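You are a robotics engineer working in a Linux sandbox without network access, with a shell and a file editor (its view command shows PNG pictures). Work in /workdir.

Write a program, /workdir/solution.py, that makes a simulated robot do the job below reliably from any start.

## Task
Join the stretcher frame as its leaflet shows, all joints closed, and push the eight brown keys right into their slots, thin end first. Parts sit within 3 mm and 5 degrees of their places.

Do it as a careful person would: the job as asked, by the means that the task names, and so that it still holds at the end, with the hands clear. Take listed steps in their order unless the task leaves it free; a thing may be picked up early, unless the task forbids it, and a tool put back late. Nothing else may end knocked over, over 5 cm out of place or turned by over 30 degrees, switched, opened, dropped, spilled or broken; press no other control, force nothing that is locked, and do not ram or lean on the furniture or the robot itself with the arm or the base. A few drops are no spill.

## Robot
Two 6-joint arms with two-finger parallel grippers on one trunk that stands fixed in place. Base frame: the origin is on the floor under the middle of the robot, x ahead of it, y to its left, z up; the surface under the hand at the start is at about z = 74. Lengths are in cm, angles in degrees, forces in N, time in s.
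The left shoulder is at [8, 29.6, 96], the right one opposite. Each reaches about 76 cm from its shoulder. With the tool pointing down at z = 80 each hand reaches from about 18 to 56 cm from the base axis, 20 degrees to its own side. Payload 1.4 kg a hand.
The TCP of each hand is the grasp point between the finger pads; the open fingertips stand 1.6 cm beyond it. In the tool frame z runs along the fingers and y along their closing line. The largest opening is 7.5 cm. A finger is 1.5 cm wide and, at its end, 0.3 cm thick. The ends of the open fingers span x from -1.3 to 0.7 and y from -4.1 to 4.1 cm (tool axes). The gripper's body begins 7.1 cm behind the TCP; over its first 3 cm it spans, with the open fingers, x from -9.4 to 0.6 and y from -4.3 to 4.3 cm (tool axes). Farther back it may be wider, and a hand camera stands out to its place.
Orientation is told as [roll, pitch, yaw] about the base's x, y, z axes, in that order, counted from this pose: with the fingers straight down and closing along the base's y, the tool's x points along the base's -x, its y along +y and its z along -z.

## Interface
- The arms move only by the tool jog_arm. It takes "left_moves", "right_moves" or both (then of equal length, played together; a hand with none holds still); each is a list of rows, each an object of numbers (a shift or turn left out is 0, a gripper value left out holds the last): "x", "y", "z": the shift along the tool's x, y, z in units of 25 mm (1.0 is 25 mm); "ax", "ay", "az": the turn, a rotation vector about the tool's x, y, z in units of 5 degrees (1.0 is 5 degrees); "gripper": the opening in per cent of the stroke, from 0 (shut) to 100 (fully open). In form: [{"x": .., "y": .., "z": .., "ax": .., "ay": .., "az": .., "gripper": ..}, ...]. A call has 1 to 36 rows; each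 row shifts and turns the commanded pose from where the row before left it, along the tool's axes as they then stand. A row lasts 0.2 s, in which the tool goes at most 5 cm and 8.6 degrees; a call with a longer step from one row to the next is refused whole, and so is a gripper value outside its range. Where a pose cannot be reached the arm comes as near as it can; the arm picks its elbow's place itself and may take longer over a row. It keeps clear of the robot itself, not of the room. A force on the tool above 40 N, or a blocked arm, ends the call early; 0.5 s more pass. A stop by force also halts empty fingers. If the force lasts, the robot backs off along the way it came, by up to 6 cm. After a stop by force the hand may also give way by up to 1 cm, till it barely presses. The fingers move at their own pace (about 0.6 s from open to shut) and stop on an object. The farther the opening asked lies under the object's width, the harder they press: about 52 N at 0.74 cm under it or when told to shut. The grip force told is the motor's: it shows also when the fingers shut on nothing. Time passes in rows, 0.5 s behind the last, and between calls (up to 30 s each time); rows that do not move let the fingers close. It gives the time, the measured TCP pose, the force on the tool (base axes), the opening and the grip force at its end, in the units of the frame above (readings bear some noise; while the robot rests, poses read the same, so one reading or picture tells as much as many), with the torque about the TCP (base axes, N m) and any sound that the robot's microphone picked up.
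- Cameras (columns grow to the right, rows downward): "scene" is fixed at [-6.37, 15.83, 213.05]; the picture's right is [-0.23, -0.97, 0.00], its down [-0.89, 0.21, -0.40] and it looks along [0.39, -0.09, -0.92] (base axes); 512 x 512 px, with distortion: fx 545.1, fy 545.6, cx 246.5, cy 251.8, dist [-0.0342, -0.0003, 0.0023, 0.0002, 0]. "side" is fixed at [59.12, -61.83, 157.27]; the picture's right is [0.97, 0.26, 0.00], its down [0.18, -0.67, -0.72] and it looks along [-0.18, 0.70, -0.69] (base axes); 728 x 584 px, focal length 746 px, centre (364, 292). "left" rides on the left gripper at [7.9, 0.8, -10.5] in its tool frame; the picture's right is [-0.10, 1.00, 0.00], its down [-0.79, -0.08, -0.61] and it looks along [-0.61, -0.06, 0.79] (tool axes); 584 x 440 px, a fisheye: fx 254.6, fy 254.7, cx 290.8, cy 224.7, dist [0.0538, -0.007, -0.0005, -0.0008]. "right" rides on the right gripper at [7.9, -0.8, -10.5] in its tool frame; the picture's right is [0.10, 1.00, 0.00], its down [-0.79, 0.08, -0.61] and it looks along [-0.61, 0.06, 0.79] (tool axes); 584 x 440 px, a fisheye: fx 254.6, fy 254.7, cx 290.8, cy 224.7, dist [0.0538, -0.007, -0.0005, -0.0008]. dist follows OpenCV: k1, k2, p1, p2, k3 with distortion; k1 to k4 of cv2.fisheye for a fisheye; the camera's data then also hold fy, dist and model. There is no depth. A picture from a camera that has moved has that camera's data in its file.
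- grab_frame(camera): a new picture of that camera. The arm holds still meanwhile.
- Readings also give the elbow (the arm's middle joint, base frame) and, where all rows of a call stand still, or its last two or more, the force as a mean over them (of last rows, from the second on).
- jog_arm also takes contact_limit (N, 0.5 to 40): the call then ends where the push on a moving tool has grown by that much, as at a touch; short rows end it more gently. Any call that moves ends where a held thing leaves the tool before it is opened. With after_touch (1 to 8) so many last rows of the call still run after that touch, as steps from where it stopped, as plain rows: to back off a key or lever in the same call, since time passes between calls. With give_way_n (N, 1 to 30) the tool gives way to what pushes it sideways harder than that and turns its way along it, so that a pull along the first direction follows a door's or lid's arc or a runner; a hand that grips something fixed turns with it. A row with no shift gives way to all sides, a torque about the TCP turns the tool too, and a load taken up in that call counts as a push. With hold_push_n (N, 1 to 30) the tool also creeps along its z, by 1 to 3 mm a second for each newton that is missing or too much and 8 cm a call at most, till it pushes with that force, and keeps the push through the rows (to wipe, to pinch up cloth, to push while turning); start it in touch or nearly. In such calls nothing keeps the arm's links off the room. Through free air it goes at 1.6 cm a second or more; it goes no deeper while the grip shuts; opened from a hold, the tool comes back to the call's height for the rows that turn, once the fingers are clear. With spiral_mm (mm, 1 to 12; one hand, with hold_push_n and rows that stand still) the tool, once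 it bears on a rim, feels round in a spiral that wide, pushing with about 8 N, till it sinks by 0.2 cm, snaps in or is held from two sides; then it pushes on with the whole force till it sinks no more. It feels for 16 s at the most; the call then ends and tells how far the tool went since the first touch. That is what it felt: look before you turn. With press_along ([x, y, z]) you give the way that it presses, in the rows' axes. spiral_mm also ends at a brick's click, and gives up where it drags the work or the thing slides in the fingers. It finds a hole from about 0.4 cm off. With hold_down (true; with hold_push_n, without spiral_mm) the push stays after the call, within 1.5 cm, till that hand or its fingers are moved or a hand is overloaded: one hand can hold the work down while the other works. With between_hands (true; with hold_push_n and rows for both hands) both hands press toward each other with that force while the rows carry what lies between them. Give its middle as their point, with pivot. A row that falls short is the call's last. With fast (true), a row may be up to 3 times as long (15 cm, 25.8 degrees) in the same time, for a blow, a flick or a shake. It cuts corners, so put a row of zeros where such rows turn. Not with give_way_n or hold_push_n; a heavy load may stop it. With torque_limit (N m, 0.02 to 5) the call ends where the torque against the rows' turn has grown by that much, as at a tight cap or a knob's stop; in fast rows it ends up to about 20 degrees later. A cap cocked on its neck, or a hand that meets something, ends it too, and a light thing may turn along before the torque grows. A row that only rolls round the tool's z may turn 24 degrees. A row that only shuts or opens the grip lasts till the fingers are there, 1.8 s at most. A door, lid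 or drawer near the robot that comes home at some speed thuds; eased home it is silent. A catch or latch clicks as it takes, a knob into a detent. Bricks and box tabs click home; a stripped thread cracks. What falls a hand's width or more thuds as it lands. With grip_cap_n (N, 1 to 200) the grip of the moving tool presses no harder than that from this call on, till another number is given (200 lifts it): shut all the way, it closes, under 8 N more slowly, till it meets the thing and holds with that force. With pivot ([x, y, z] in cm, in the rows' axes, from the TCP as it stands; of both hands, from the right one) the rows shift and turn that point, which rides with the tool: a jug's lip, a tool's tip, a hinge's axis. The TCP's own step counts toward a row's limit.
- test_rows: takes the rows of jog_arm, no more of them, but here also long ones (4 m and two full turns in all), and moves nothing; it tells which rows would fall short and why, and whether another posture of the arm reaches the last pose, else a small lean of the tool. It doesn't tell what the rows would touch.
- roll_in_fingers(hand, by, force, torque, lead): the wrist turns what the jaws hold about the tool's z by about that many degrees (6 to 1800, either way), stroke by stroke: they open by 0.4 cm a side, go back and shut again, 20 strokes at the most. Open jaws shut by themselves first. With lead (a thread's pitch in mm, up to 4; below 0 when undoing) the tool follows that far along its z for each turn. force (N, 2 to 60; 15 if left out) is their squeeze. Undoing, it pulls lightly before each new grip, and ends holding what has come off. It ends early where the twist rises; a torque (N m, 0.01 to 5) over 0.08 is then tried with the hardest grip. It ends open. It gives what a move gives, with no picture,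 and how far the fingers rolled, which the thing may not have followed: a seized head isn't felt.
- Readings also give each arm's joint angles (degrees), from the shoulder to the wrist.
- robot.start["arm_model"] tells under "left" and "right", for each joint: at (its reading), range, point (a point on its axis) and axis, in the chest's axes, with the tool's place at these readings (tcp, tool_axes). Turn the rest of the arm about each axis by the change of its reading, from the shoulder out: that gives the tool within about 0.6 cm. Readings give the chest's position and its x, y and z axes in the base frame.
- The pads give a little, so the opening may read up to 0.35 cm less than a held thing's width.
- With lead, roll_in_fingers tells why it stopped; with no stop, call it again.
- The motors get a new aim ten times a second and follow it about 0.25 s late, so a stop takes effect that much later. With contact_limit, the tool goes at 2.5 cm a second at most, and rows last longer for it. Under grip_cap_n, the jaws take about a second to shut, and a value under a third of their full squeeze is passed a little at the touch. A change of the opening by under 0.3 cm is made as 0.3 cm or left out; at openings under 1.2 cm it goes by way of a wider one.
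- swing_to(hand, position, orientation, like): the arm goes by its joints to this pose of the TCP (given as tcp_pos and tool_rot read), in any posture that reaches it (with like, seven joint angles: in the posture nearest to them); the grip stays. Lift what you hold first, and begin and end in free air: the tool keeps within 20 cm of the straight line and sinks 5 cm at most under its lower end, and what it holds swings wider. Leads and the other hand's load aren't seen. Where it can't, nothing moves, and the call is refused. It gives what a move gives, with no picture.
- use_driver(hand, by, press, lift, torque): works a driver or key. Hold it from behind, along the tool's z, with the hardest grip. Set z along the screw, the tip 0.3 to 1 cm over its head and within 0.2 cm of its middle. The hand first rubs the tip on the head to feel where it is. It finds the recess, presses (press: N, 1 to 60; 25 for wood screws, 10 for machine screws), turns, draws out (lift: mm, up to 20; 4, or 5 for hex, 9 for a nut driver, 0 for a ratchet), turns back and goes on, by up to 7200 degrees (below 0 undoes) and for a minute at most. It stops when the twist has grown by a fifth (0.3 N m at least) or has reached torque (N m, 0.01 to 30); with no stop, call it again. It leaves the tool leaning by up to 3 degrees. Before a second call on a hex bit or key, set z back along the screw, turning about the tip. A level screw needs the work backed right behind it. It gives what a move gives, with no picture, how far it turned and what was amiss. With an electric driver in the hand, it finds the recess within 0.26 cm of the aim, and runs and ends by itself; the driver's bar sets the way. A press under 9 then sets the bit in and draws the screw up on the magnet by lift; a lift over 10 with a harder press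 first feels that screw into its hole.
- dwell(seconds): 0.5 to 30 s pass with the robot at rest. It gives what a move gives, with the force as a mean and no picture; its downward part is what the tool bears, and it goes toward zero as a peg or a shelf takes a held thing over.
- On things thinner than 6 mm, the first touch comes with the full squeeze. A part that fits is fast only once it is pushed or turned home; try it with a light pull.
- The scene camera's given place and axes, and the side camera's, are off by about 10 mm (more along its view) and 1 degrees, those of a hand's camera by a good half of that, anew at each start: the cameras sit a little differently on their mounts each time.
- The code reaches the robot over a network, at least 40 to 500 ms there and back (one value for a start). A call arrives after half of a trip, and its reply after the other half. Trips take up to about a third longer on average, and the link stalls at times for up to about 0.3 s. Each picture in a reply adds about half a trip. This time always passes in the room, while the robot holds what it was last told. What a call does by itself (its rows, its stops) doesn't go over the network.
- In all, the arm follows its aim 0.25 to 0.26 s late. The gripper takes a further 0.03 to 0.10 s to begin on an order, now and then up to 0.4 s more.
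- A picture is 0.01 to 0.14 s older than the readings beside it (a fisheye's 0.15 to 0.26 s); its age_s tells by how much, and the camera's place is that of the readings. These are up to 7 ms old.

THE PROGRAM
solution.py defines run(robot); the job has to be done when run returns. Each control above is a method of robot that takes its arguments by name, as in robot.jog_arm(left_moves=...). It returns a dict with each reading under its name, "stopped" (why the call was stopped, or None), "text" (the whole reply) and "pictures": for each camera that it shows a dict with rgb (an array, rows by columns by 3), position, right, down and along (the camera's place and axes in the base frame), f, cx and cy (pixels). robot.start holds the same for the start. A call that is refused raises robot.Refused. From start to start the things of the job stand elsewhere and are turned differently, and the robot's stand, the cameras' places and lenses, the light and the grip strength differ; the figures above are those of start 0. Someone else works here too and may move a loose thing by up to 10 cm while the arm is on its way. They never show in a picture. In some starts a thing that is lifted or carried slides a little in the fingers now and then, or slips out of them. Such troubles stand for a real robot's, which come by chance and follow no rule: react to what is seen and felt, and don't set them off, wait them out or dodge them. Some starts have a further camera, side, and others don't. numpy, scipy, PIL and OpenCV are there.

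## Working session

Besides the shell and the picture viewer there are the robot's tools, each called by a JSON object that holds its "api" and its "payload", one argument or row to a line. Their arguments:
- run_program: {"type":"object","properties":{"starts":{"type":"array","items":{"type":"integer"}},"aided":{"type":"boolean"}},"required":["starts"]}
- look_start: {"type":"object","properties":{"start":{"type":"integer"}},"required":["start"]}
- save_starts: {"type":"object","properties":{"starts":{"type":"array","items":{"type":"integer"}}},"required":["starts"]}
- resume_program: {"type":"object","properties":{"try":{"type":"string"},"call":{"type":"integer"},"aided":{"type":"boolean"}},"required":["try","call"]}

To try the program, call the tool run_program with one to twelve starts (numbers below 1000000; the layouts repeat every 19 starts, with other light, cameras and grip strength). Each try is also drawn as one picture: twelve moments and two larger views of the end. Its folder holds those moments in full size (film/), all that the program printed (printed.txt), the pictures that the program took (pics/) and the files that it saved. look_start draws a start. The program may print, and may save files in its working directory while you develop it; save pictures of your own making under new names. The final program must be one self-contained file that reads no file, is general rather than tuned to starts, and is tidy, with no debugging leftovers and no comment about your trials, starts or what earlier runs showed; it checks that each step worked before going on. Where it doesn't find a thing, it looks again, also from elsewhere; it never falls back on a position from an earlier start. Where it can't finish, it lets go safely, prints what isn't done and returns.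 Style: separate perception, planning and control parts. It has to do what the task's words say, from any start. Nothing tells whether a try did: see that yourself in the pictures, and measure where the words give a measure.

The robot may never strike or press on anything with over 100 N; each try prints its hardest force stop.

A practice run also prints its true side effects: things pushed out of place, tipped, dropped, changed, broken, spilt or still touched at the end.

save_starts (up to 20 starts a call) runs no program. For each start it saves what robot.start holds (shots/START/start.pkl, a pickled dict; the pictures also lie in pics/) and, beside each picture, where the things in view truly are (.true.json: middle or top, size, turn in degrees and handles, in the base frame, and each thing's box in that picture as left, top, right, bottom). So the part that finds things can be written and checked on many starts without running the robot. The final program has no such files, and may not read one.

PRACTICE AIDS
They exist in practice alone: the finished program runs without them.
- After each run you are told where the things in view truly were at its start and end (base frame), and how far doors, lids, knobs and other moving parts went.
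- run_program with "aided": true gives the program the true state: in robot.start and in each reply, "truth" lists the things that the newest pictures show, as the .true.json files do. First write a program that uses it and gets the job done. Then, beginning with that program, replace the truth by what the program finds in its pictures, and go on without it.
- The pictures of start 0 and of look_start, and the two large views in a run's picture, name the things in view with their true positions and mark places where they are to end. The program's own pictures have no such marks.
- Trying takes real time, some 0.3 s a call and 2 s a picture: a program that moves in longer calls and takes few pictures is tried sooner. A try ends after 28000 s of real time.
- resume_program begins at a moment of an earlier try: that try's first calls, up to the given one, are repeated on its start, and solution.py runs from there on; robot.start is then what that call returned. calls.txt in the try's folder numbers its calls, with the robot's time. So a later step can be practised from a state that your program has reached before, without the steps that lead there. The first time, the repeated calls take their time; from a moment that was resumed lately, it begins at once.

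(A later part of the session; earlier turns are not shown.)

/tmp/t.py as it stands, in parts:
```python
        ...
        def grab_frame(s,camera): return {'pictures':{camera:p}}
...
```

```bash
cd /workdir && sed -n 1807,1842p runs/038_start70/log.txt | cut -c1-250; echo ...; sed -n 2005,2042p runs/038_start70/log.txt | cut -c1-250; echo ...; sed -n 2243,2330p runs/038_start70/log.txt | grep -v "^      #" | cut -c1-250
```

```text
STEP 1294 t=2179.8 s4[-0.02  0.   -0.12] s5[-0.03  0.11 -0.04] b3[-0.1   0.07  0.04] L2[-0.01  0.15  0.02] keys 2.34 2.37 2.39 2.41 2.40 2.40 2.41 2.41
  press L2[43.98 4.20 75.70|0.0 0.0 -88.1] left hold(at-4.4 flip0 p0 sk0) c0.4 0.0
  take L2[43.98 4.20 75.70|0.0 0.0 -88.1] left hold(at-4.4 flip0 p0 sk0)
      #1295 l n=1 t=2181.7 p=[43.27, 8.88, 80.77] r=[-2.6, 1.2, -91.1] F=[-0.5, 0.3, -0.9] w=4.8 g=0.1 
    look 1296 left 0.2s r0:283/288! S1:174/174 L2:153/158 b3:87/87 s4:127/129! s5:124/157!
      #1297 l n=3 t=2183.4 p=[43.41, 8.54, 79.9] r=[-2.6, 1.3, -91.3] F=[-1.4, 1.4, 0.8] w=4.8 g=0.2 
      #1298 l n=1 t=2184.3 p=[43.5, 8.48, 79.65] r=[-2.5, 1.2, -91.3] F=[-0.3, 0.3, 0.4] w=4.8 g=0.0 
      #1299 l n=1 t=2185.1 p=[43.42, 8.45, 79.53] r=[-2.5, 1.2, -91.4] F=[-0.2, 0.1, 1.3] w=4.8 g=0.1 
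    look 1300 left 0.2s r0:283/288! S1:171/172 L2:151/156 b3:89/90 s4:127/129! s5:124/157!
      #1301 l n=8 t=2188.0 p=[43.3, 8.5, 76.2] r=[-2.5, 1.2, -91.4] F=[-0.8, 0.7, 0.6] w=4.8 g=0.2 
      #1302 l n=2 t=2189.3 p=[43.33, 8.46, 76.08] r=[-2.4, 1.4, -91.5] F=[0.8, -0.9, 2.5] w=3.18 g=59.1 
  square_up left 0.0
      #1303 l n=6 t=2191.1 p=[43.33, 8.48, 76.08] r=[-2.4, 1.4, -91.4] F=[-0.5, 0.0, 1.5] w=3.21 g=7.3 
      #1304 l n=3 t=2192.4 p=[43.46, 8.58, 76.13] r=[-2.8, 1.7, -91.2] F=[-3.4, 1.4, 0.2] w=3.21 g=7.6 
      #1305 l n=2 t=2193.4 p=[43.51, 8.59, 76.16] r=[-3.2, 2.0, -91.1] F=[-3.2, 2.7, 0.8] w=3.21 g=6.9 
      #1306 l n=2 t=2194.5 p=[43.57, 8.49, 76.17] r=[-3.5, 2.1, -91.0] F=[-3.7, 2.4, 0.8] w=3.21 g=5.9 
      #1307 l n=1 t=2195.4 p=[43.67, 8.49, 76.19] r=[-3.5, 2.1, -91.0] F=[-3.6, 1.3, 0.5] w=3.21 g=6.0 
    look 1308 left 0.2s r0:283/288! S1:149/149 L2:93/99 b3:79/79 s4:127/129! s5:124/157! k6:4/7
      held L2 [44.16 4.00 75.70|-0.0 0.0 -88.3] grip [-4.43 0.00 0.49|-179.2 0.8 -179.5] T[43.1, 3.5, 75.7] 91.0 misfit [-0.1   0.17 -0.07] off 0.10 S [61.12 4.62 75.67|-0.2 -0.1 91.8] RACK -0.11 gap 0.19
      #1309 l n=2 t=2196.9 p=[43.68, 8.52, 76.2] r=[-3.5, 2.1, -91.0] F=[-0.4, -1.7, 2.1] w=3.21 g=7.1 
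      #1310 l n=2 t=2197.9 p=[43.69, 8.54, 76.18] r=[-3.6, 1.9, -90.9] F=[-1.1, -2.3, 3.0] w=3.21 g=6.2 
      #1311 l n=1 t=2198.8 p=[43.71, 8.56, 76.17] r=[-3.7, 1.8, -90.9] F=[-2.1, -0.9, 2.6] w=3.21 g=6.5 
    look 1312 left 0.3s r0:283/288! S1:146/147 L2:93/99 b3:80/82 s4:127/129! s5:124/157! k6:3/7!
      held L2 [44.21 4.06 75.70|-0.0 0.0 -88.2] grip [-4.44 0.00 0.49|-179.0 0.5 -179.4] T[43.2, 3.5, 75.7] 91.0 misfit [-0.03  0.14  0.15] off 0.05 S [61.15 4.57 75.67|-0.3 -0.1 91.6] RACK -0.14 gap 0.19
      #1313 l n=2 t=2200.4 p=[43.72, 8.59, 76.16] r=[-3.8, 1.5, -90.8] F=[-1.1, -2.8, 3.5] w=3.21 g=7.1 
      #1314 l n=2 t=2201.5 p=[43.73, 8.65, 76.12] r=[-3.9, 1.0, -90.8] F=[-2.2, -2.6, 3.4] w=3.21 g=7.3 
    look 1315 left 0.3s r0:283/288! S1:146/146 L2:92/98 b3:79/83 s4:127/129! s5:124/157!
      held L2 [44.22 4.15 75.70|0.0 0.0 -88.2] grip [-4.45 -0.00 0.49|-178.7 -0.2 -179.4] T[43.2, 3.5, 75.7] 91.0 misfit [0.   0.11 0.25] off -0.00 S [61.12 4.61 75.67|-0.3 -0.1 91.5] RACK -0.14 gap 0.20
      #1316 l n=2 t=2203.1 p=[43.82, 8.77, 76.08] r=[-3.9, 0.8, -90.9] F=[-0.6, -2.7, 1.8] w=3.21 g=7.6 
    look 1317 left 0.3s r0:283/288! S1:143/143 L2:91/98 b3:78/82 s4:127/129! s5:124/157! k6:3/6!
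      held L2 [44.30 4.27 75.70|0.0 0.0 -88.3] grip [-4.46 -0.01 0.48|-178.7 -0.4 -179.4] T[43.3, 3.7, 75.7] 91.0 misfit [0.06 0.09 0.3 ] off -0.00 S [61.18 4.62 75.67|-0.3 -0.1 91.4] RACK -0.06 gap 0.18
      #1318 l n=2 t=2204.7 p=[43.71, 8.71, 76.1] r=[-2.9, 0.7, -91.2] F=[2.2, -1.5, 2.2] w=3.21 g=7.3 
      #1319 l n=2 t=2205.9 p=[43.68, 8.9, 76.01] r=[-2.6, 1.1, -91.3] F=[1.1, -0.8, -0.4] w=4.5 g=0.0 
      #1320 l n=6 t=2207.8 p=[43.49, 9.03, 80.19] r=[-2.5, 1.0, -91.4] F=[-1.0, 0.1, -0.5] w=4.5 g=0.1 
    look 1321 left 0.4s r0:283/288! S1:170/172 L2:153/157 b3:85/85 s4:127/129! s5:124/157!
STEP 1321 t=2207.8 s4[-0.02 -0.04 -0.26] s5[-0.04  0.11  0.08] b3[-0.09  0.06  0.13] L2[0.15 0.16 0.16] keys 2.34 2.37 2.39 2.36 2.40 2.40 2.41 2.41
...
STEP 1449 t=2351.9 s4[ 0.05 -0.   -0.74] s5[-0.02  0.11 -0.24] b3[-0.05  0.08  0.23] L2[0.36 0.23 0.02] keys 2.46 2.37 2.39 2.36 2.40 2.40 2.41 2.42
  press L2[45.35 4.81 75.70|0.0 0.0 -90.2] left hold(at-4.4 flip0 p0 sk0) c0.4 0.0
  take L2[45.35 4.81 75.70|0.0 0.0 -90.2] left hold(at-4.4 flip0 p0 sk0)
      #1450 l n=1 t=2354.0 p=[44.95, 9.6, 81.0] r=[-2.6, 1.2, -93.3] F=[-0.9, 0.4, -0.4] w=4.8 g=0.0 
    look 1451 left 0.2s r0:283/288! S1:171/178 L2:154/157 b3:87/88 s4:127/129! s5:124/157! k6:13/23
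      #1452 l n=4 t=2355.9 p=[45.05, 9.32, 79.78] r=[-2.6, 1.2, -93.5] F=[-2.0, 0.6, 1.0] w=4.8 g=0.1 
      #1453 l n=1 t=2356.8 p=[45.04, 9.33, 79.62] r=[-2.5, 1.2, -93.5] F=[0.2, 0.7, -0.3] w=4.8 g=0.1 
      #1454 l n=1 t=2357.8 p=[44.98, 9.35, 79.42] r=[-2.7, 1.3, -93.5] F=[-1.9, 2.1, 0.3] w=4.8 g=0.1 
      #1455 l n=8 t=2360.2 p=[45.03, 9.03, 76.28] r=[-2.5, 1.2, -93.7] F=[-1.3, 0.6, 1.1] w=4.8 g=0.1 
      #1456 l n=1 t=2361.1 p=[44.86, 9.09, 76.13] r=[-2.7, 1.3, -93.7] F=[0.6, 0.0, 0.1] w=4.8 g=0.0 
      #1457 l n=2 t=2362.4 p=[44.91, 9.05, 76.12] r=[-2.7, 1.3, -93.5] F=[1.4, -0.9, 2.0] w=3.18 g=60.2 
  square_up left 0.0
      #1458 l n=6 t=2364.2 p=[44.9, 9.08, 76.11] r=[-2.7, 1.3, -93.5] F=[0.4, -0.6, 1.1] w=3.21 g=7.5 
      #1459 l n=4 t=2365.7 p=[45.05, 9.15, 76.13] r=[-3.2, 1.6, -93.3] F=[-3.0, 1.8, 0.8] w=3.21 g=7.0 
      #1460 l n=3 t=2366.9 p=[45.12, 9.19, 76.15] r=[-3.6, 1.8, -93.2] F=[-3.2, 1.9, 1.1] w=3.21 g=6.5 
      #1461 l n=2 t=2368.0 p=[45.15, 9.18, 76.18] r=[-4.0, 2.0, -93.1] F=[-4.4, 2.1, 0.0] w=3.21 g=6.9 
      #1462 l n=2 t=2369.1 p=[45.2, 9.14, 76.2] r=[-4.2, 2.1, -93.1] F=[-4.2, 2.0, 0.4] w=3.21 g=6.5 
      #1463 l n=2 t=2370.2 p=[45.26, 9.16, 76.21] r=[-4.4, 2.1, -93.1] F=[-4.1, 1.9, -0.1] w=3.21 g=6.1 
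      #1464 l n=1 t=2371.0 p=[45.25, 9.13, 76.19] r=[-4.5, 2.2, -93.1] F=[-3.9, 2.6, 2.0] w=3.21 g=6.6 
    look 1465 left 0.3s r0:283/288! S1:150/151 L2:93/97 b3:71/71 s4:127/129! s5:124/157! k6:3/7!
      held L2 [45.60 4.71 75.70|-0.0 0.0 -90.3] grip [-4.38 0.02 0.46|-178.4 1.1 -179.6] T[44.6, 3.9, 75.7] 89.0 misfit [0.35 0.17 0.15] off 0.26 S [62.57 4.22 75.67|-0.3 -0.1 89.5] RACK -0.14 gap 0.22
      #1466 l n=2 t=2372.6 p=[45.37, 9.16, 76.22] r=[-4.4, 2.1, -93.2] F=[-4.4, 2.6, 0.6] w=3.21 g=6.3 
      #1467 l n=2 t=2373.7 p=[45.37, 9.21, 76.22] r=[-4.4, 2.0, -93.1] F=[-0.7, -2.6, 2.3] w=3.21 g=6.4 
    look 1468 left 0.3s r0:283/288! S1:148/148 L2:93/97 b3:71/71 s4:127/129! s5:124/157! k6:3/7!
      held L2 [45.68 4.75 75.70|-0.0 0.0 -90.4] grip [-4.38 0.01 0.48|-178.4 0.9 -179.5] T[44.7, 3.9, 75.7] 89.0 misfit [0.44 0.2  0.18] off 0.24 S [62.67 4.14 75.67|-0.3 -0.1 89.4] RACK -0.15 gap 0.26
      #1469 l n=2 t=2375.3 p=[45.41, 9.21, 76.21] r=[-4.5, 1.8, -93.0] F=[-2.7, -1.7, 3.2] w=3.21 g=6.7 
      #1470 l n=2 t=2376.4 p=[45.41, 9.25, 76.2] r=[-4.4, 1.4, -93.0] F=[0.9, -2.7, 3.1] w=3.21 g=6.8 
      #1471 l n=2 t=2377.4 p=[45.42, 9.31, 76.13] r=[-4.1, 0.9, -93.0] F=[-2.3, -2.6, 2.6] w=3.21 g=7.1 
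    look 1472 left 0.3s r0:283/288! S1:141/141 L2:96/101 b3:71/72 s4:127/129! s5:124/157! k6:2/6!
      held L2 [45.72 4.86 75.70|-0.0 -0.0 -90.5] grip [-4.38 0.00 0.49|-178.7 -0.1 -179.5] T[44.7, 3.9, 75.7] 89.0 misfit [0.5  0.14 0.3 ] off 0.19 S [62.66 4.12 75.67|-0.3 -0.1 89.2] RACK -0.14 gap 0.24
      #1473 l n=2 t=2379.1 p=[45.59, 9.51, 76.1] r=[-4.1, 0.9, -93.2] F=[-1.6, -2.0, 1.9] w=3.21 g=6.9 
    look 1474 left 0.3s r0:283/288! S1:138/138 L2:94/100 b3:68/71 s4:127/129! s5:124/157! k6:3/7!
      held L2 [45.88 5.05 75.70|-0.0 0.0 -90.7] grip [-4.38 0.00 0.48|-178.7 -0.2 -179.4] T[44.8, 4.1, 75.7] 89.0 misfit [0.63 0.12 0.33] off 0.19 S [62.78 4.11 75.67|-0.3 -0.1 89.0] RACK 0.03 gap 0.22
      #1475 l n=2 t=2380.7 p=[45.5, 9.49, 76.09] r=[-3.0, 0.4, -93.2] F=[0.8, -2.7, 2.0] w=3.21 g=6.7 
      #1476 l n=2 t=2381.9 p=[45.54, 9.69, 76.1] r=[-2.8, 0.9, -93.2] F=[1.9, -1.2, 0.5] w=4.5 g=0.1 
      #1477 l n=6 t=2383.8 p=[45.42, 9.88, 80.26] r=[-2.6, 0.8, -93.1] F=[0.1, -0.3, -0.5] w=4.5 g=0.0 
    look 1478 left 0.4s r0:283/288! S1:170/174 L2:150/156 b3:84/84 s4:127/129! s5:124/157! k6:13/23
STEP 1478 t=2383.8 s4[ 0.12 -0.14 -1.92] s5[-0.03  0.12 -0.47] b3[-0.05  0.08  0.07] L2[0.51 0.18 0.19] keys 2.46 2.37 2.39 2.33 2.40 2.40 2.41 2.42
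...
STEP 1628 t=2609.3 s4[-0.13  0.08  0.79] s5[-0.09  0.14  0.47] b3[-0.05  0.1   0.88] L2[0.55 0.23 0.05] keys 2.05 2.37 2.39 2.30 2.40 2.41 2.40 2.38
 close_up
  press L2[47.41 5.40 75.70|-0.0 0.0 -93.0] left hold(at-4.4 flip0 p0 sk0) c0.4 0.0
  take L2[47.41 5.40 75.70|-0.0 0.0 -93.0] left hold(at-4.4 flip0 p0 sk0)
    look 1631 left 0.2s r0:272/282! S1:166/168 L2:152/156 b3:83/84 s4:116/122! s5:138/154! k7:2/18!
    look 1634 left 0.2s r0:272/282! S1:168/170 L2:147/149 b3:82/82 s4:116/122! s5:138/154! k7:2/18! k10:7/12
  square_up left 0.0
    look 1645 left 0.2s r0:272/282! S1:142/142 L2:95/99 b3:68/69 s4:116/122! s5:138/154! k7:2/18!
      held L2 [47.70 5.46 75.70|-0.0 0.0 -93.0] grip [-4.40 0.02 0.54|-178.0 0.6 -179.5] T[46.6, 4.3, 75.8] 87.0 misfit [0.57 0.19 0.01] off 0.46 S [64.64 4.01 75.67|-0.3 -0.1 87.0] RACK -0.06 gap 0.20
    look 1649 left 0.4s r0:272/282! S1:172/176 L2:150/153 b3:85/86 s4:116/122! s5:138/154! k7:2/18! k10:7/15!
STEP 1649 t=2642.9 s4[ 0.11 -0.12 -1.78] s5[-0.08  0.15  0.21] b3[-0.1   0.09  0.67] L2[ 0.55  0.24 -0.02] keys 2.05 2.37 2.39 2.30 2.40 2.41 2.40 2.38
 close_up
  view [57.02 20.22 76.64]
    look 1651 left 0.2s r0:272/282! S1:112/132 L2:129/153 b3:85/86! s4:116/122! s5:106/128 k7:2/18!
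  view [ 55.24 -11.43  76.6 ]
    look 1654 right 0.8s r0:182/238 S1:154/179 L2:48/74 b3:50/53 s4:156/166 s5:9/18! k6:5/10! k7:3/18! k8:9/18! k13:0/7!
STEP 1654 t=2662.4 s4[-0.13  0.09  0.68] s5[-0.09  0.12  0.45] b3[-0.06  0.08  0.73] L2[0.53 0.24 0.  ] keys 2.05 2.37 2.39 2.29 2.40 2.40 2.40 2.38
 close_up
  press L2[47.45 5.38 75.70|0.0 0.0 -93.1] left hold(at-4.4 flip0 p0 sk0) c0.4 0.0
  take L2[47.45 5.38 75.70|0.0 0.0 -93.1] left hold(at-4.4 flip0 p0 sk0)
    look 1657 left 0.2s r0:182/238! S1:167/171 L2:154/156 b3:84/85 s4:156/166! s5:9/18! k7:3/18! k8:9/18!
  square_up left 0.0
    look 1669 left 0.4s r0:182/238! S1:143/143 L2:91/96 b3:66/66 s4:156/166! s5:9/18! k7:3/18! k8:9/18! k10:2/13!
      held L2 [47.78 5.42 75.70|-0.0 0.0 -93.3] grip [-4.45 0.02 0.51|-178.5 0.2 -179.7] T[46.7, 4.3, 75.7] 87.0 misfit [ 0.54  0.17 -0.07] off 0.44 S [64.70 3.93 75.67|-0.3 -0.1 86.8] RACK -0.01 gap 0.20
    look 1673 left 0.4s r0:182/238! S1:172/175 L2:147/151 b3:85/86 s4:156/166! s5:9/18! k7:3/18! k8:9/18! k10:5/20!
STEP 1673 t=2695.3 s4[ 0.13 -0.08 -1.79] s5[ 0.03  0.1  -1.76] b3[-0.12  0.09  0.82] L2[0.51 0.23 0.  ] keys 2.05 2.37 2.39 2.29 2.40 2.40 2.40 2.38
 close_up
  view [57.16 20.17 76.64]
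    look 1675 left 0.7s r0:27/31 S1:118/131 L2:115/143 b3:81/83 s4:156/166! s5:170/178 k7:5/11! k8:9/18!
  view [ 55.26 -11.38  76.6 ]
    look 1678 right 0.5s r0:71/84 S1:158/179 L2:131/167 b3:66/66 s4:155/169 s5:5/6 k6:4/8! k7:3/20!
STEP 1678 t=2711.6 s4[-0.15  0.1   0.76] s5[-0.11  0.1   0.7 ] b3[-0.14  0.06  0.71] L2[ 0.45  0.2  -0.05] keys 2.05 2.37 2.39 2.29 2.40 2.40 2.31 2.37
 close_up
END 1679 s4[-0.15  0.1   0.76] s5[-0.11  0.1   0.7 ] b3[-0.14  0.06  0.71] L2[ 0.45  0.2  -0.05] keys 2.05 2.37 2.39 2.29 2.40 2.40 2.31 2.37 2429s cpu 196
TRUE gap 0.12 rack -0.16
```

```bash
cd /workdir && ls runs/037_start70/pics | wc -l; ls runs/037_start70/pics | grep png | tr '\n' ' ' | cut -c1-3000; cat dev/pm.py; head -5 runs/037_start70/calls.txt; cat runs/037_start70/printed.txt
```

```text
688
000_left.png 000_right.png 000_scene.png 000_side.png 004_scene.png 007_right.png 009_right.png 011_right.png 017_left.png 020_left.png 022_left.png 026_left.png 030_right.png 033_right.png 037_left.png 039_left.png 042_left.png 045_left.png 048_scene.png 051_left.png 057_left.png 059_left.png 067_left.png 071_right.png 075_right.png 081_right.png 083_right.png 091_right.png 095_left.png 098_left.png 1000_right.png 1003_left.png 1008_left.png 1015_left.png 1021_left.png 1023_left.png 1026_right.png 1028_right.png 1032_right.png 103_left.png 1040_right.png 1048_right.png 1051_left.png 1054_right.png 1057_left.png 1060_left.png 1063_left.png 1067_left.png 1071_left.png 1075_left.png 107_left.png 1087_left.png 1099_left.png 1103_left.png 1117_left.png 1125_left.png 1128_left.png 1130_left.png 1133_right.png 1135_right.png 1143_right.png 114_left.png 1151_right.png 1154_left.png 1158_right.png 1161_left.png 1167_left.png 1175_left.png 1177_left.png 117_left.png 1180_right.png 1183_left.png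 1187_left.png 1195_left.png 1197_left.png 1200_right.png 1203_right.png 1213_right.png 1216_right.png 1227_right.png 1234_right.png 1238_right.png 123_left.png 1250_right.png 1256_right.png 1260_right.png 1263_left.png 1266_right.png 126_left.png 1270_left.png 1272_left.png 1277_left.png 1281_left.png 1292_left.png 1299_left.png 1303_left.png 1317_left.png 1324_left.png 1327_left.png 1329_left.png 1332_right.png 1334_right.png 1338_right.png 133_left.png 1343_right.png 1352_right.png 1355_left.png 1358_right.png 1361_left.png 1367_left.png 1375_left.png 1377_left.png 137_right.png 1380_right.png 1383_left.png 1387_left.png 1396_left.png 1399_left.png 1402_right.png 1405_left.png 1407_left.png 140_right.png 1411_left.png 1415_left.png 1427_left.png 1433_left.png 1437_left.png 1451_left.png 1456_left.png 1460_left.png 1462_left.png 1465_right.png 1467_right.png 146_right.png 1475_right.png 1479_right.png 1481_right.png 1487_right.png 148_right.png 1490_left.png 1493_right.png 1496_left.png 1499_right.png 1502_left.png 1505_right.png 1508_left.png 1511_right.png 1515_left.png 1518_right.png 1521_left.png 1527_left.png 1534_left.png 1536_left.png 1539_right.png 1542_left.png 1545_right.png 1548_left.png 1551_right.png 1554_left.png 1558_right.png 155_right.png 1561_left.png 1563_left.png 1565_left.png 1568_right.png 1571_left.png 1574_right.png 1577_left.png 157_right.png 1580_right.png 164_right.png 168_right.png 172_right.png 178_right.png 182_right.png 189_right.png 193_right.png 205_right.png 208_right.png 210_right.png 215_right.png 218_left.png 225_left.png 227_left.png 234_left.png 236_left.png 243_left.png 247_left.png 256_left.png 260_left.png 262_left.png 269_left.png 271_left.png 279_left.png 281_left.png 288_left.png 290_left.png 297_left.png 301_left.png 310_left.png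 314_left.png 316_left.png 321_left.png 323_left.png 327_right.png 330_left.png 333_left.png 336_left.png 340_left.png 345_left.png 357_left.png 364_left.png 369_left.png 383_left.png 392_left.
import sys,glob,cv2,numpy as np
# pm.py run cols scale n1 n2 ... [crop=..] -> pics/m.png (plain pictures; n = nearest picture number)
run=glob.glob('/workdir/runs/'+sys.argv[1])[0];cols=int(sys.argv[2]);sc=float(sys.argv[3]);ims=[];crop=None
args=sys.argv[4:]
if args[-1].startswith('crop='): crop=list(map(int,args.pop()[5:].split(',')))
fs={int(f.split('/')[-1].split('_')[0]):f for f in glob.glob(run+'/pics/*.png')}
for n in args:
    k=min(fs,key=lambda k:abs(k-int(n)));im=cv2.imread(fs[k])
    if crop: im=im[crop[1]:crop[3],crop[0]:crop[2]]
    im=cv2.resize(im,None,fx=sc,fy=sc,interpolation=cv2.INTER_AREA if sc<1 else cv2.INTER_CUBIC);cv2.putText(im,str(k),(5,20),0,.7,(0,255,255),2);ims.append(im)
H=max(i.shape[0] for i in ims);W=max(i.shape[1] for i in ims)
ims=[cv2.copyMakeBorder(i,0,H-i.shape[0],0,W-i.shape[1],0) for i in ims]
while len(ims)%cols: ims.append(np.zeros_like(ims[0]))
cv2.imwrite('/workdir/pics/m.png',np.vstack([np.hstack(ims[i:i+cols]) for i in range(0,len(ims),cols)]))
1 4.8 s jog_arm
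2 7.8 s jog_arm
3 8.0 s grab_frame
4 15.1 s jog_arm
5 15.2 s grab_frame
Stopped: a joint does not close
Not done: the frame is not joined, and the keys are not in.
```

```bash
cd /workdir && python3 dev/pm.py 037_start70 4 0.75 323 327 330 336 345 357 364 369 383 392 400 410
```

```text
(no output)
```

View /workdir/pics/m.png

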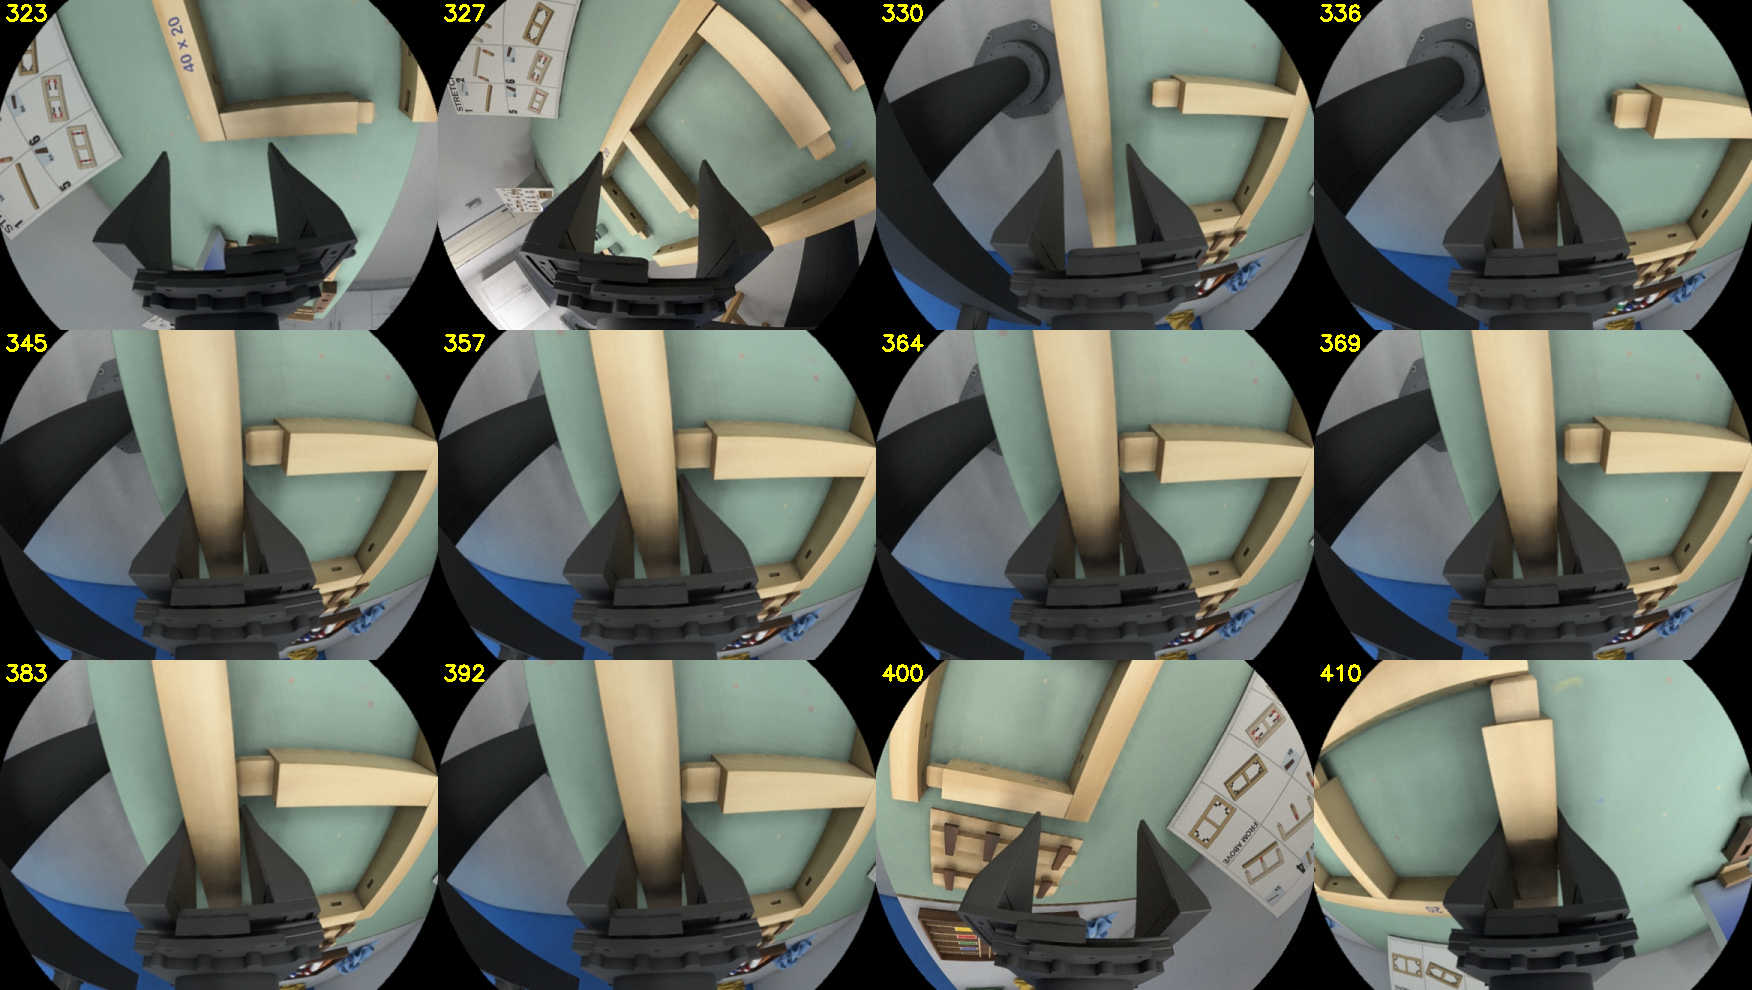

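```bash
cd /workdir && ls runs/037_start70/pics | grep png | sort -n | sed 's/.png//' | awk -F_ '$1>390 && $1<700' | tr '\n' ' '; python3 dev/pm.py 037_start70 3 1.0 400 403 427 430 433 436
```

```text
392_left 395_left 397_left 400_right 404_left 406_left 410_left 418_left 420_left 424_right 427_left 429_left 432_left 441_left 444_left 447_right 449_right 453_right 459_right 468_right 471_left 474_right 476_right 483_right 487_right 490_right 502_right 510_right 514_right 518_right 520_right 532_right 538_right 541_right 544_left 548_right 551_left 553_left 556_left 564_left 566_left 570_right 573_left 579_left 587_left 589_left 593_right 595_right 599_right 607_right 610_left 614_right 617_left 619_left 622_left 626_left 637_left 643_left 647_left 651_left 663_left 670_left 673_left 675_left 678_right 680_right 686_right 694_right 697_left 
```

View /workdir/pics/m.png

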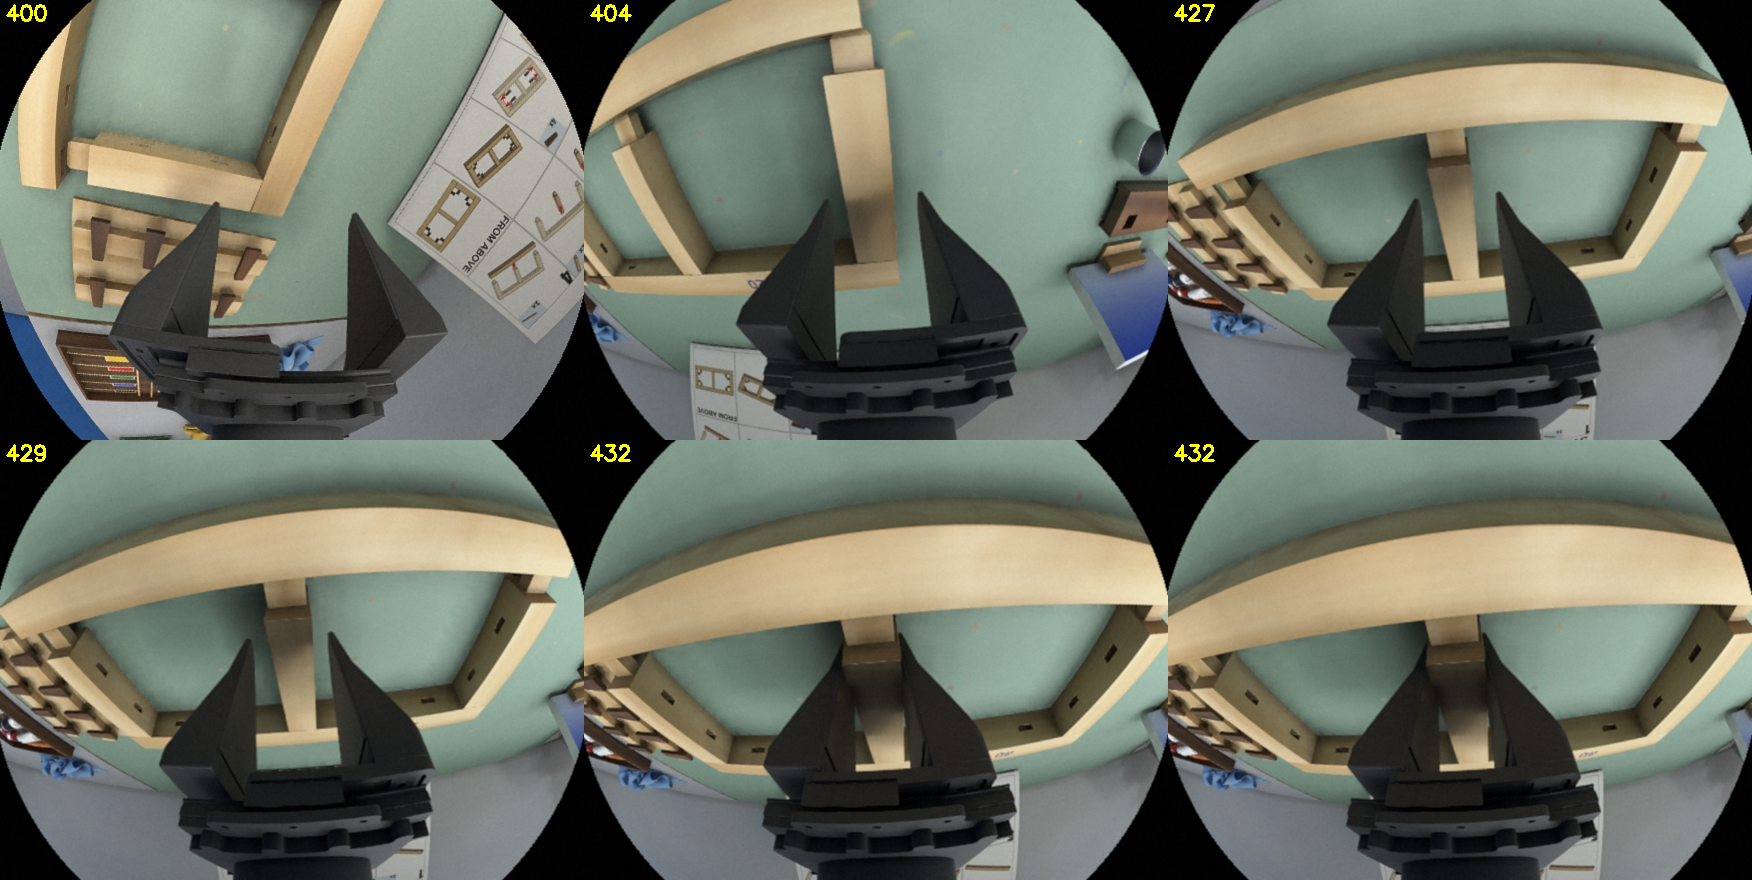

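```bash
cd /workdir && cat > solution.py <<'E'
def run(robot):
    for t in robot.grab_frame(camera="scene")["truth"]:
        if 'bar' in t['name'] or 'brace' in t['name']: print(t)
E
```

```text
(no output)
```

{"api": "resume_program", "payload": {
  "try": "037_start70",
  "call": 399,
  "aided": true
}}

```text
start 70: the program ran to its end; ended at 652 s after 1 calls; force stops 0; side effects: none; picture: runs/042_start70/film.png
truly, at the start (base frame, cm): stamped stretcher bar middle [67.3, -15.2, 75.7], turned 90.0 degrees; long stretcher bar middle [35.2, -0.3, 75.7], turned 90.0 degrees; short stretcher bar middle [50.1, 33.5, 75.7], turned -10.0 degrees; short stretcher bar middle [45.3, -0.6, 75.7], turned 30.0 degrees; cross brace middle [63.2, 32.3, 75.7], turned 8.0 degrees; canvas key middle [44.4, -23.0, 75.9], turned 176.0 degrees; canvas key middle [43.9, -31.0, 75.9], turned 176.0 degrees; canvas key middle [49.6, -23.4, 75.9], turned 176.0 degrees; canvas key middle [49.1, -31.4, 75.9], turned 176.0 degrees; canvas key middle [54.8, -23.8, 75.9], turned 176.0 degrees; canvas key middle [54.2, -31.8, 75.9], turned 176.0 degrees; canvas key middle [60.0, -24.1, 75.9], turned 176.0 degrees; canvas key middle [59.4, -32.1, 75.9], turned 176.0 degrees; key rest middle [51.9, -28.0, 74.8], turned -94.0 degrees; green small tube middle [54.4, -50.4, 75.4], turned -90.0 degrees; black small tube middle [59.6, -50.4, 75.4], turned -90.0 degrees
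truly, at the end (base frame, cm): stamped stretcher bar middle [58.3, 3.7, 75.7], turned -88.0 degrees; long stretcher bar middle [39.0, 2.7, 75.7], turned 91.0 degrees; short stretcher bar middle [49.1, 21.8, 75.7], turned -88.0 degrees; short stretcher bar middle [50.5, -14.7, 75.7], turned 90.0 degrees; cross brace middle [49.9, 3.5, 75.7], turned 92.0 degrees; canvas key middle [44.4, -23.0, 75.9], turned 176.0 degrees; canvas key middle [43.9, -31.0, 75.9], turned 176.0 degrees; canvas key middle [49.6, -23.4, 75.9], turned 176.0 degrees; canvas key middle [49.1, -31.4, 75.9], turned 176.0 degrees; canvas key middle [54.8, -23.8, 75.9], turned 176.0 degrees; canvas key middle [54.2, -31.8, 75.9], turned 176.0 degrees; canvas key middle [60.0, -24.1, 75.9], turned 176.0 degrees; canvas key middle [59.4, -32.1, 75.9], turned 176.0 degrees; dipper cup middle [47.0, 46.5, 75.7], turned 90.0 degrees; dipper cup middle [39.0, 46.5, 75.7], turned 90.0 degrees; top clamp middle [54.5, 54.5, 75.1], turned -90.0 degrees
{'name': 'stamped stretcher bar', 'centre': [58.3, 3.7, 75.7], 'size': [40.0, 3.2, 3.4], 'yaw': -88.0, 'tilt': 0, 'foot_top_z': [74.0, 77.4]}
{'name': 'long stretcher bar', 'centre': [39.0, 2.7, 75.7], 'size': [40.0, 3.2, 3.4], 'yaw': 91.0, 'tilt': 0, 'foot_top_z': [74.0, 77.4]}
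{'name': 'short stretcher bar', 'centre': [49.1, 21.8, 75.7], 'size': [3.2, 18.0, 3.4], 'yaw': -88.0, 'tilt': 0, 'foot_top_z': [74.0, 77.4]}
{'name': 'short stretcher bar', 'centre': [50.5, -14.7, 75.7], 'size': [3.2, 18.0, 3.4], 'yaw': 90.0, 'tilt': 0, 'foot_top_z': [74.0, 77.4]}
{'name': 'cross brace', 'centre': [49.9, 3.5, 75.7], 'size': [2.6, 18.0, 3.4], 'yaw': 92.0, 'tilt': 0, 'foot_top_z': [74.0, 77.4]}
```

```bash
cd /workdir && sed -n 60,294p src/30_edges.py; cat dev/ck.py
```

```text
    def project(self, points):
        return self.pixels(apply(inverse(self.pose), points))

    def inside(self, pixels):
        rows, columns = self.usable.shape
        u = np.clip(np.rint(pixels[..., 0]).astype(int), 0, columns - 1)
        v = np.clip(np.rint(pixels[..., 1]).astype(int), 0, rows - 1)
        return self.usable[v, u]

    def local(self, body):
        return body.pose if body.rides else inverse(self.pose) @ body.pose


def sample(image, pixels):
    """Values of an image at an array of picture points."""
    grid = pixels.reshape(pixels.shape[0], -1, 2).astype(np.float32)
    values = cv2.remap(image, grid, None, cv2.INTER_LINEAR, borderMode=cv2.BORDER_REPLICATE)
    return values.reshape(pixels.shape[:-1] + image.shape[2:])


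def cast(view, bodies, rays):
    """For unit rays in the camera's frame: the distance, body and look of what each one meets."""
    distance = np.full(len(rays), np.inf)
    owner = np.full(len(rays), -1)
    look = np.full(len(rays), BENCH)
    up = view.pose[2, :3]
    for index, body in enumerate(bodies):
        shape, place = body.shape, view.local(body)
        corners = apply(place, shape.corners.reshape(-1, 3))
        middle = corners.mean(0)
        radius = np.linalg.norm(corners - middle, axis=1).max()
        near = np.flatnonzero(np.linalg.norm(np.cross(rays, middle), axis=1) < radius)
        if not len(near):
            continue
        normal = shape.normal @ place[:3, :3].T
        slope = np.einsum("bfk,nk->nbf", normal, rays[near])
        reach = (shape.offset + normal @ place[:3, 3]) / np.where(np.abs(slope) < 1e-9, 1e-9, slope)
        entries = np.where(slope < 0, reach, -np.inf)
        enter, leave = entries.max(2), np.where(slope < 0, np.inf, reach).min(2)
        enter = np.where((enter < leave) & (enter > 0), enter, np.inf)
        block = enter.argmin(1)
        rows = np.arange(len(near))
        first = enter[rows, block]
        material = shape.material[block]
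        upright = normal[block, entries[rows, block].argmax(1)] @ up < 0.5
        material = np.where((material == WOOD) & upright, WOOD_SIDE, material)
        closer = first < distance[near]
        hit = near[closer]
        distance[hit], owner[hit], look[hit] = first[closer], index, material[closer]
    return distance, owner, look


class Outline:
    """The points on edges of the bodies that should show in a view, with the looks on both sides."""

    def __init__(self, view, bodies, pitch=4.0):
        found = []
        for index, body in enumerate(bodies):
            if not body.traced:
                continue
            shape, place = body.shape, view.local(body)
            points = apply(place, shape.points)
            tangents = shape.tangents @ place[:3, :3].T
            facing = (np.einsum("nsk,nk->ns", shape.sides @ place[:3, :3].T, points) < 0).any(1)
            pixels = view.pixels(points)
            along = view.pixels(points + shape.spacing * tangents) - pixels
            every = 2 ** np.clip(np.rint(np.log2(pitch / (np.linalg.norm(along, axis=1) + 1e-6))), 0, 6)
            keep = np.flatnonzero(facing & view.inside(pixels) & ((shape.rank + every // 2) % every == 0))
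            found.append((np.full(len(keep), index), keep, points[keep], tangents[keep], along[keep]))
        body, number, points, tangents, along = (np.concatenate(column) for column in zip(*found))
        depth = np.linalg.norm(points, axis=1)
        across = unit(np.cross(points, tangents)) * (depth / view.focal[0])[:, None]
        normals = unit(along[:, ::-1] * (1, -1))
        normals *= np.sign(((view.pixels(points + across) - view.pixels(points)) * normals).sum(1))[:, None]
        offsets = np.array([-0.3, 0.3, -2.0, 2.0])[:, None, None]
        distance, owner, look = (a.reshape(4, -1) for a in
                                 cast(view, bodies, unit(points + offsets * across).reshape(-1, 3)))
        own = ((owner[:2] == body) & (np.abs(distance[:2] - depth) < 0.02 * depth)).any(0)
        covered = (distance[:2] < 0.98 * depth).any(0) | ((distance[2:] < 0.98 * depth) & (owner[2:] != body)).any(0)
        bright = LOOK_BRIGHT[look[1]] - LOOK_BRIGHT[look[0]]
        red = LOOK_RED[look[1]] - LOOK_RED[look[0]]
        on_bench = (look[:2] == BENCH).any(0) & ~(look[:2] == FINGER).any(0)
        keep = own & ~covered & (look[0] != look[1]) & ~(look == UNKNOWN).any(0)
        self.body, self.number, self.normals = body[keep], number[keep], normals[keep]
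        self.looks = look[:2, keep]
        self.clean = (look[:2] == look[2:]).all(0)[keep]
        self.signature = unit(np.stack([np.where(on_bench, 0.25, 1.0) * bright, red], 1))[keep]

    def points(self, view, bodies):
        """The outline in the camera's frame, at the present poses."""
        out = np.zeros((len(self.body), 3))
        for index in np.unique(self.body):
            mine = self.body == index
            out[mine] = apply(view.local(bodies[index]), bodies[index].shape.points[self.number[mine]])
        return out


def trace(view, outline, pixels, reach):
    """Looks along each normal for the expected step in colour; gives its offset and whether it is there."""
    offsets = np.arange(-reach - 3.0, reach + 3.01, 0.5)
    along = outline.normals[:, ::-1] * (1, -1)
    grid = (pixels[:, None, None] + offsets[None, :, None, None] * outline.normals[:, None, None]
            + np.array([-1.5, -0.5, 0.5, 1.5])[None, None, :, None] * along[:, None, None])
    colour = sample(view.rgb, grid).mean(2)
    logs = np.log(colour + 10)
    bright, red = logs[..., :2].mean(2), 3.5 * (logs[..., 0] - logs[..., 1])
    signal = outline.signature[:, :1] * bright + outline.signature[:, 1:] * red
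    step = (signal[:, 6:] + signal[:, 5:-1] - signal[:, 1:-5] - signal[:, :-6])[:, 3:-3] / 2
    middle = offsets[6:-6]
    peak = np.ones_like(step, bool)
    peak[:, 1:] &= step[:, 1:] >= step[:, :-1]
    peak[:, :-1] &= step[:, :-1] >= step[:, 1:]
    merit = np.sqrt(np.maximum(step, 0)) * peak * (1 - 0.5 * (middle / reach) ** 2)
    best = merit.argmax(1)
    rows = np.arange(len(best))
    found = (step[rows, best] > 0.13) & (best > 0) & (best < len(middle) - 1)
    window = colour[rows[:, None], best[:, None] + 6 + np.arange(-4, 5)] ** GAMMA
    mix = np.stack([window[..., :2].mean(2), 3.0 * (window[..., 0] - window[..., 1])], 2)
    rise = np.einsum("nsk,nk->ns", np.diff(mix, axis=1), mix[:, -1] - mix[:, 0])
    rise = np.maximum(rise - 0.3 * rise.max(1, keepdims=True), 0)
    fine = rise @ (0.5 * np.arange(-3.5, 4)) / (rise.sum(1) + 1e-9)
    return middle[best] + fine, found


def fit(view, bodies, free=(), covariance=None, reaches=(8, 5, 3, 2), start=None):
    """Moves the free things (the view or bodies) until the outlines lie on the picture's edges.

    covariance tells how far they may stray from start, their poses as first believed. Each body is
    told how many of its outline points should show and how many matched. Gives the new covariance
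    and the outline.
    """
    start = start or [thing.pose.copy() for thing in free]
    prior = np.linalg.inv(covariance) if free else np.zeros((0, 0))
    normal = prior
    for reach in reaches:
        outline = Outline(view, bodies, 4.0 if reach < 5 else 7.0)
        if len(outline.body) < 4:
            error, found = np.zeros(len(outline.body)), np.zeros(len(outline.body), bool)
            break
        points = outline.points(view, bodies)
        pixels = view.pixels(points)
        offset, found = trace(view, outline, pixels, reach)
        target = pixels + offset[:, None] * outline.normals
        riding = np.array([body.rides for body in bodies])[outline.body]
        for scale in (0.6 * reach, 0.35 * reach, 0.2 * reach):
            error = ((target - pixels) * outline.normals).sum(1)
            if not free:
                break
            slope = np.stack([((view.pixels(points + 0.01 * e) - pixels) * outline.normals).sum(1) * 100
                              for e in np.eye(3)], 1)
            jacobian = np.zeros((len(points), len(prior)))
            for k, thing in enumerate(free):
                if thing is view:
                    mine, origin, sign, axes = ~riding, 0.0, -1, view.pose[:3, :3]
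                else:
                    mine, origin, sign = outline.body == bodies.index(thing), view.local(thing)[:3, 3], 1
                    axes = np.eye(3) if thing.rides else view.pose[:3, :3]
                jacobian[mine, 6 * k:6 * k + 3] = sign * slope[mine] @ axes.T
                jacobian[mine, 6 * k + 3:6 * k + 6] = sign * np.radians(
                    np.cross(points[mine] - origin, slope[mine]) @ axes.T)
            weight = found * np.where(outline.clean, 1.0, 0.4) / (1 + (error / max(scale, 0.5)) ** 2) ** 2
            weight /= max(0.8, 0.3 * reach) ** 2
            drift = np.concatenate([difference(thing.pose, p) for thing, p in zip(free, start)])
            normal = prior + jacobian.T @ (weight[:, None] * jacobian)
            step = np.linalg.solve(normal, jacobian.T @ (weight * error) - prior @ drift)
            for k, thing in enumerate(free):
                thing.pose = nudged(thing.pose, step[6 * k:6 * k + 6])
            points = outline.points(view, bodies)
            pixels = view.pixels(points)
        outline.target, outline.found = target, found
    good = found & (np.abs(error) < 1.0)
    for index, body in enumerate(bodies):
        if body.traced:
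            body.shown, body.matched = int((outline.body == index).sum()), int(good[outline.body == index].sum())
    outline.error, outline.good = error, good
    return np.linalg.inv(normal), outline


def ramp(values, low, high):
    return np.clip((values - low) / (high - low), 0, 1)


class Colours:
    """Maps of how much each pixel looks like bench, pale wood or a brown key, judged against the bench's hue.

    Where a pixel glares, it is too bright for its hue to tell.
    """

    def __init__(self, view):
        smooth = cv2.GaussianBlur(view.rgb, (0, 0), 0.8)
        logs = np.log(smooth + 5)
        red, yellow = logs[..., 0] - logs[..., 1], logs[..., 1] - logs[..., 2]
        green = (red < -0.03) & (yellow > 0) & (smooth[..., 1] > 70) & view.usable
        counts, edges = np.histogram(red[green], np.arange(-0.35, 0, 0.02))
        green &= np.abs(red - edges[counts.argmax()] - 0.01) < 0.04
        if not green.any():
            green = view.usable
        red, yellow, bright = (image - np.median(image[green]) for image in (red, yellow, logs[..., 1]))
        lit = (ramp(smooth.max(2), 25, 50) * view.usable).astype(np.float32)
        self.bench = lit * ramp(-np.abs(red + 0.02), -0.13, -0.07) * ramp(yellow, -0.12, -0.06)
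        self.wood = lit * ramp(red, 0.05, 0.12) * ramp(yellow + 0.1 * ramp(bright, 0.1, 0.25), -0.06, 0.02)
        self.key = lit * ramp(red - 0.6 * yellow, 0.17, 0.24) * ramp(-bright, 0.0, 0.2) * (red < 0.6)
        self.glare = ramp(smooth[..., :2].min(2), 240, 250)


def align(view, bodies, group, spread, pivot):
    """Searches widely for the motion of a group of bodies that makes their outline part wood from bench.

    The group is shifted, and turned about the pivot, within the spread. Gives the motion as a pose.
    """
    outline = Outline(view, bodies, 8.0)
    pairs = np.sort(outline.looks, axis=0)
    use = (pairs[0] == BENCH) & (pairs[1] <= BROWN) & np.array([b in group for b in bodies])[outline.body]
    if use.sum() < 12:
        return np.eye(4)
    points = apply(view.pose, outline.points(view, bodies)[use])
    inward = outline.normals[use] * np.where(outline.looks[0, use] == BENCH, 1, -1)[:, None]
    contrast = view.colours.wood - view.colours.bench
    random = np.random.default_rng(0)
    spread = np.maximum(spread, 1e-4)
    steps, width = np.zeros((1, 6)), spread.copy()
    for count, blur in ((1200, 7), (500, 6), (400, 5), (300, 4), (300, 3), (300, 2.5), (200, 2), (200, 2)):
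        blur = blur if view.fisheye else max(blur / 2, 1.5)
        image = cv2.GaussianBlur(contrast, (0, 0), blur)
        drawn = steps[random.integers(len(steps), size=count)] + random.normal(size=(count, 6)) * width
        steps = np.vstack([steps, drawn])
        turns = Rotation.from_rotvec(-steps[:, 3:], degrees=True).as_matrix()
        pixels = view.project((points - pivot) @ turns + pivot + steps[:, None, :3])
        score = (sample(image, pixels + blur * inward) - sample(image, pixels - blur * inward)).mean(1)
        steps = steps[np.argsort(0.003 * ((steps / spread) ** 2).sum(1) - score)[:12]]
        width = width * 0.6
    return pose(pivot + steps[0, :3], rot(steps[0, 3:])) @ pose(-pivot)


exec(open('/workdir/dev/lib.py').read())
from PIL import Image
R_LONG,R_SHORT,R_BRACE=ROLLED.values()
class U(pickle.Unpickler):
    def persistent_load(s,p): return None if p[0]=='robot' else globals()[p[1]]
def ck(run,n): return U(open(f'/workdir/runs/{run}/ck/{n:04d}.pkl','rb')).load()[1]
def picture(run,n):
    num=lambda f:int(os.path.basename(f).split('_')[0]);k=sorted(map(num,glob.glob(f'/workdir/runs/{run}/fit/*'))).index(n);f=sorted((f for f in glob.glob(f'/workdir/runs/{run}/pics/*.png') if num(f)),key=num)[k];p=json.load(open(f[:-3]+'json'));p['rgb']=np.array(Image.open(f).convert('RGB'));return p,f.split('_')[-1][:-4]
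def PP(x,y,z,a,b,c): return pose((x,y,z),Rotation.from_euler('xyz',(a,b,c),degrees=True).as_matrix())
def pp(p):
    e=Rotation.from_matrix(p[:3,:3]).as_euler('xyz',degrees=True);return f'[{p[0,3]:.2f} {p[1,3]:.2f} {p[2,3]:.2f}|{e[0]:.1f} {e[1]:.1f} {e[2]:.1f}]'
```

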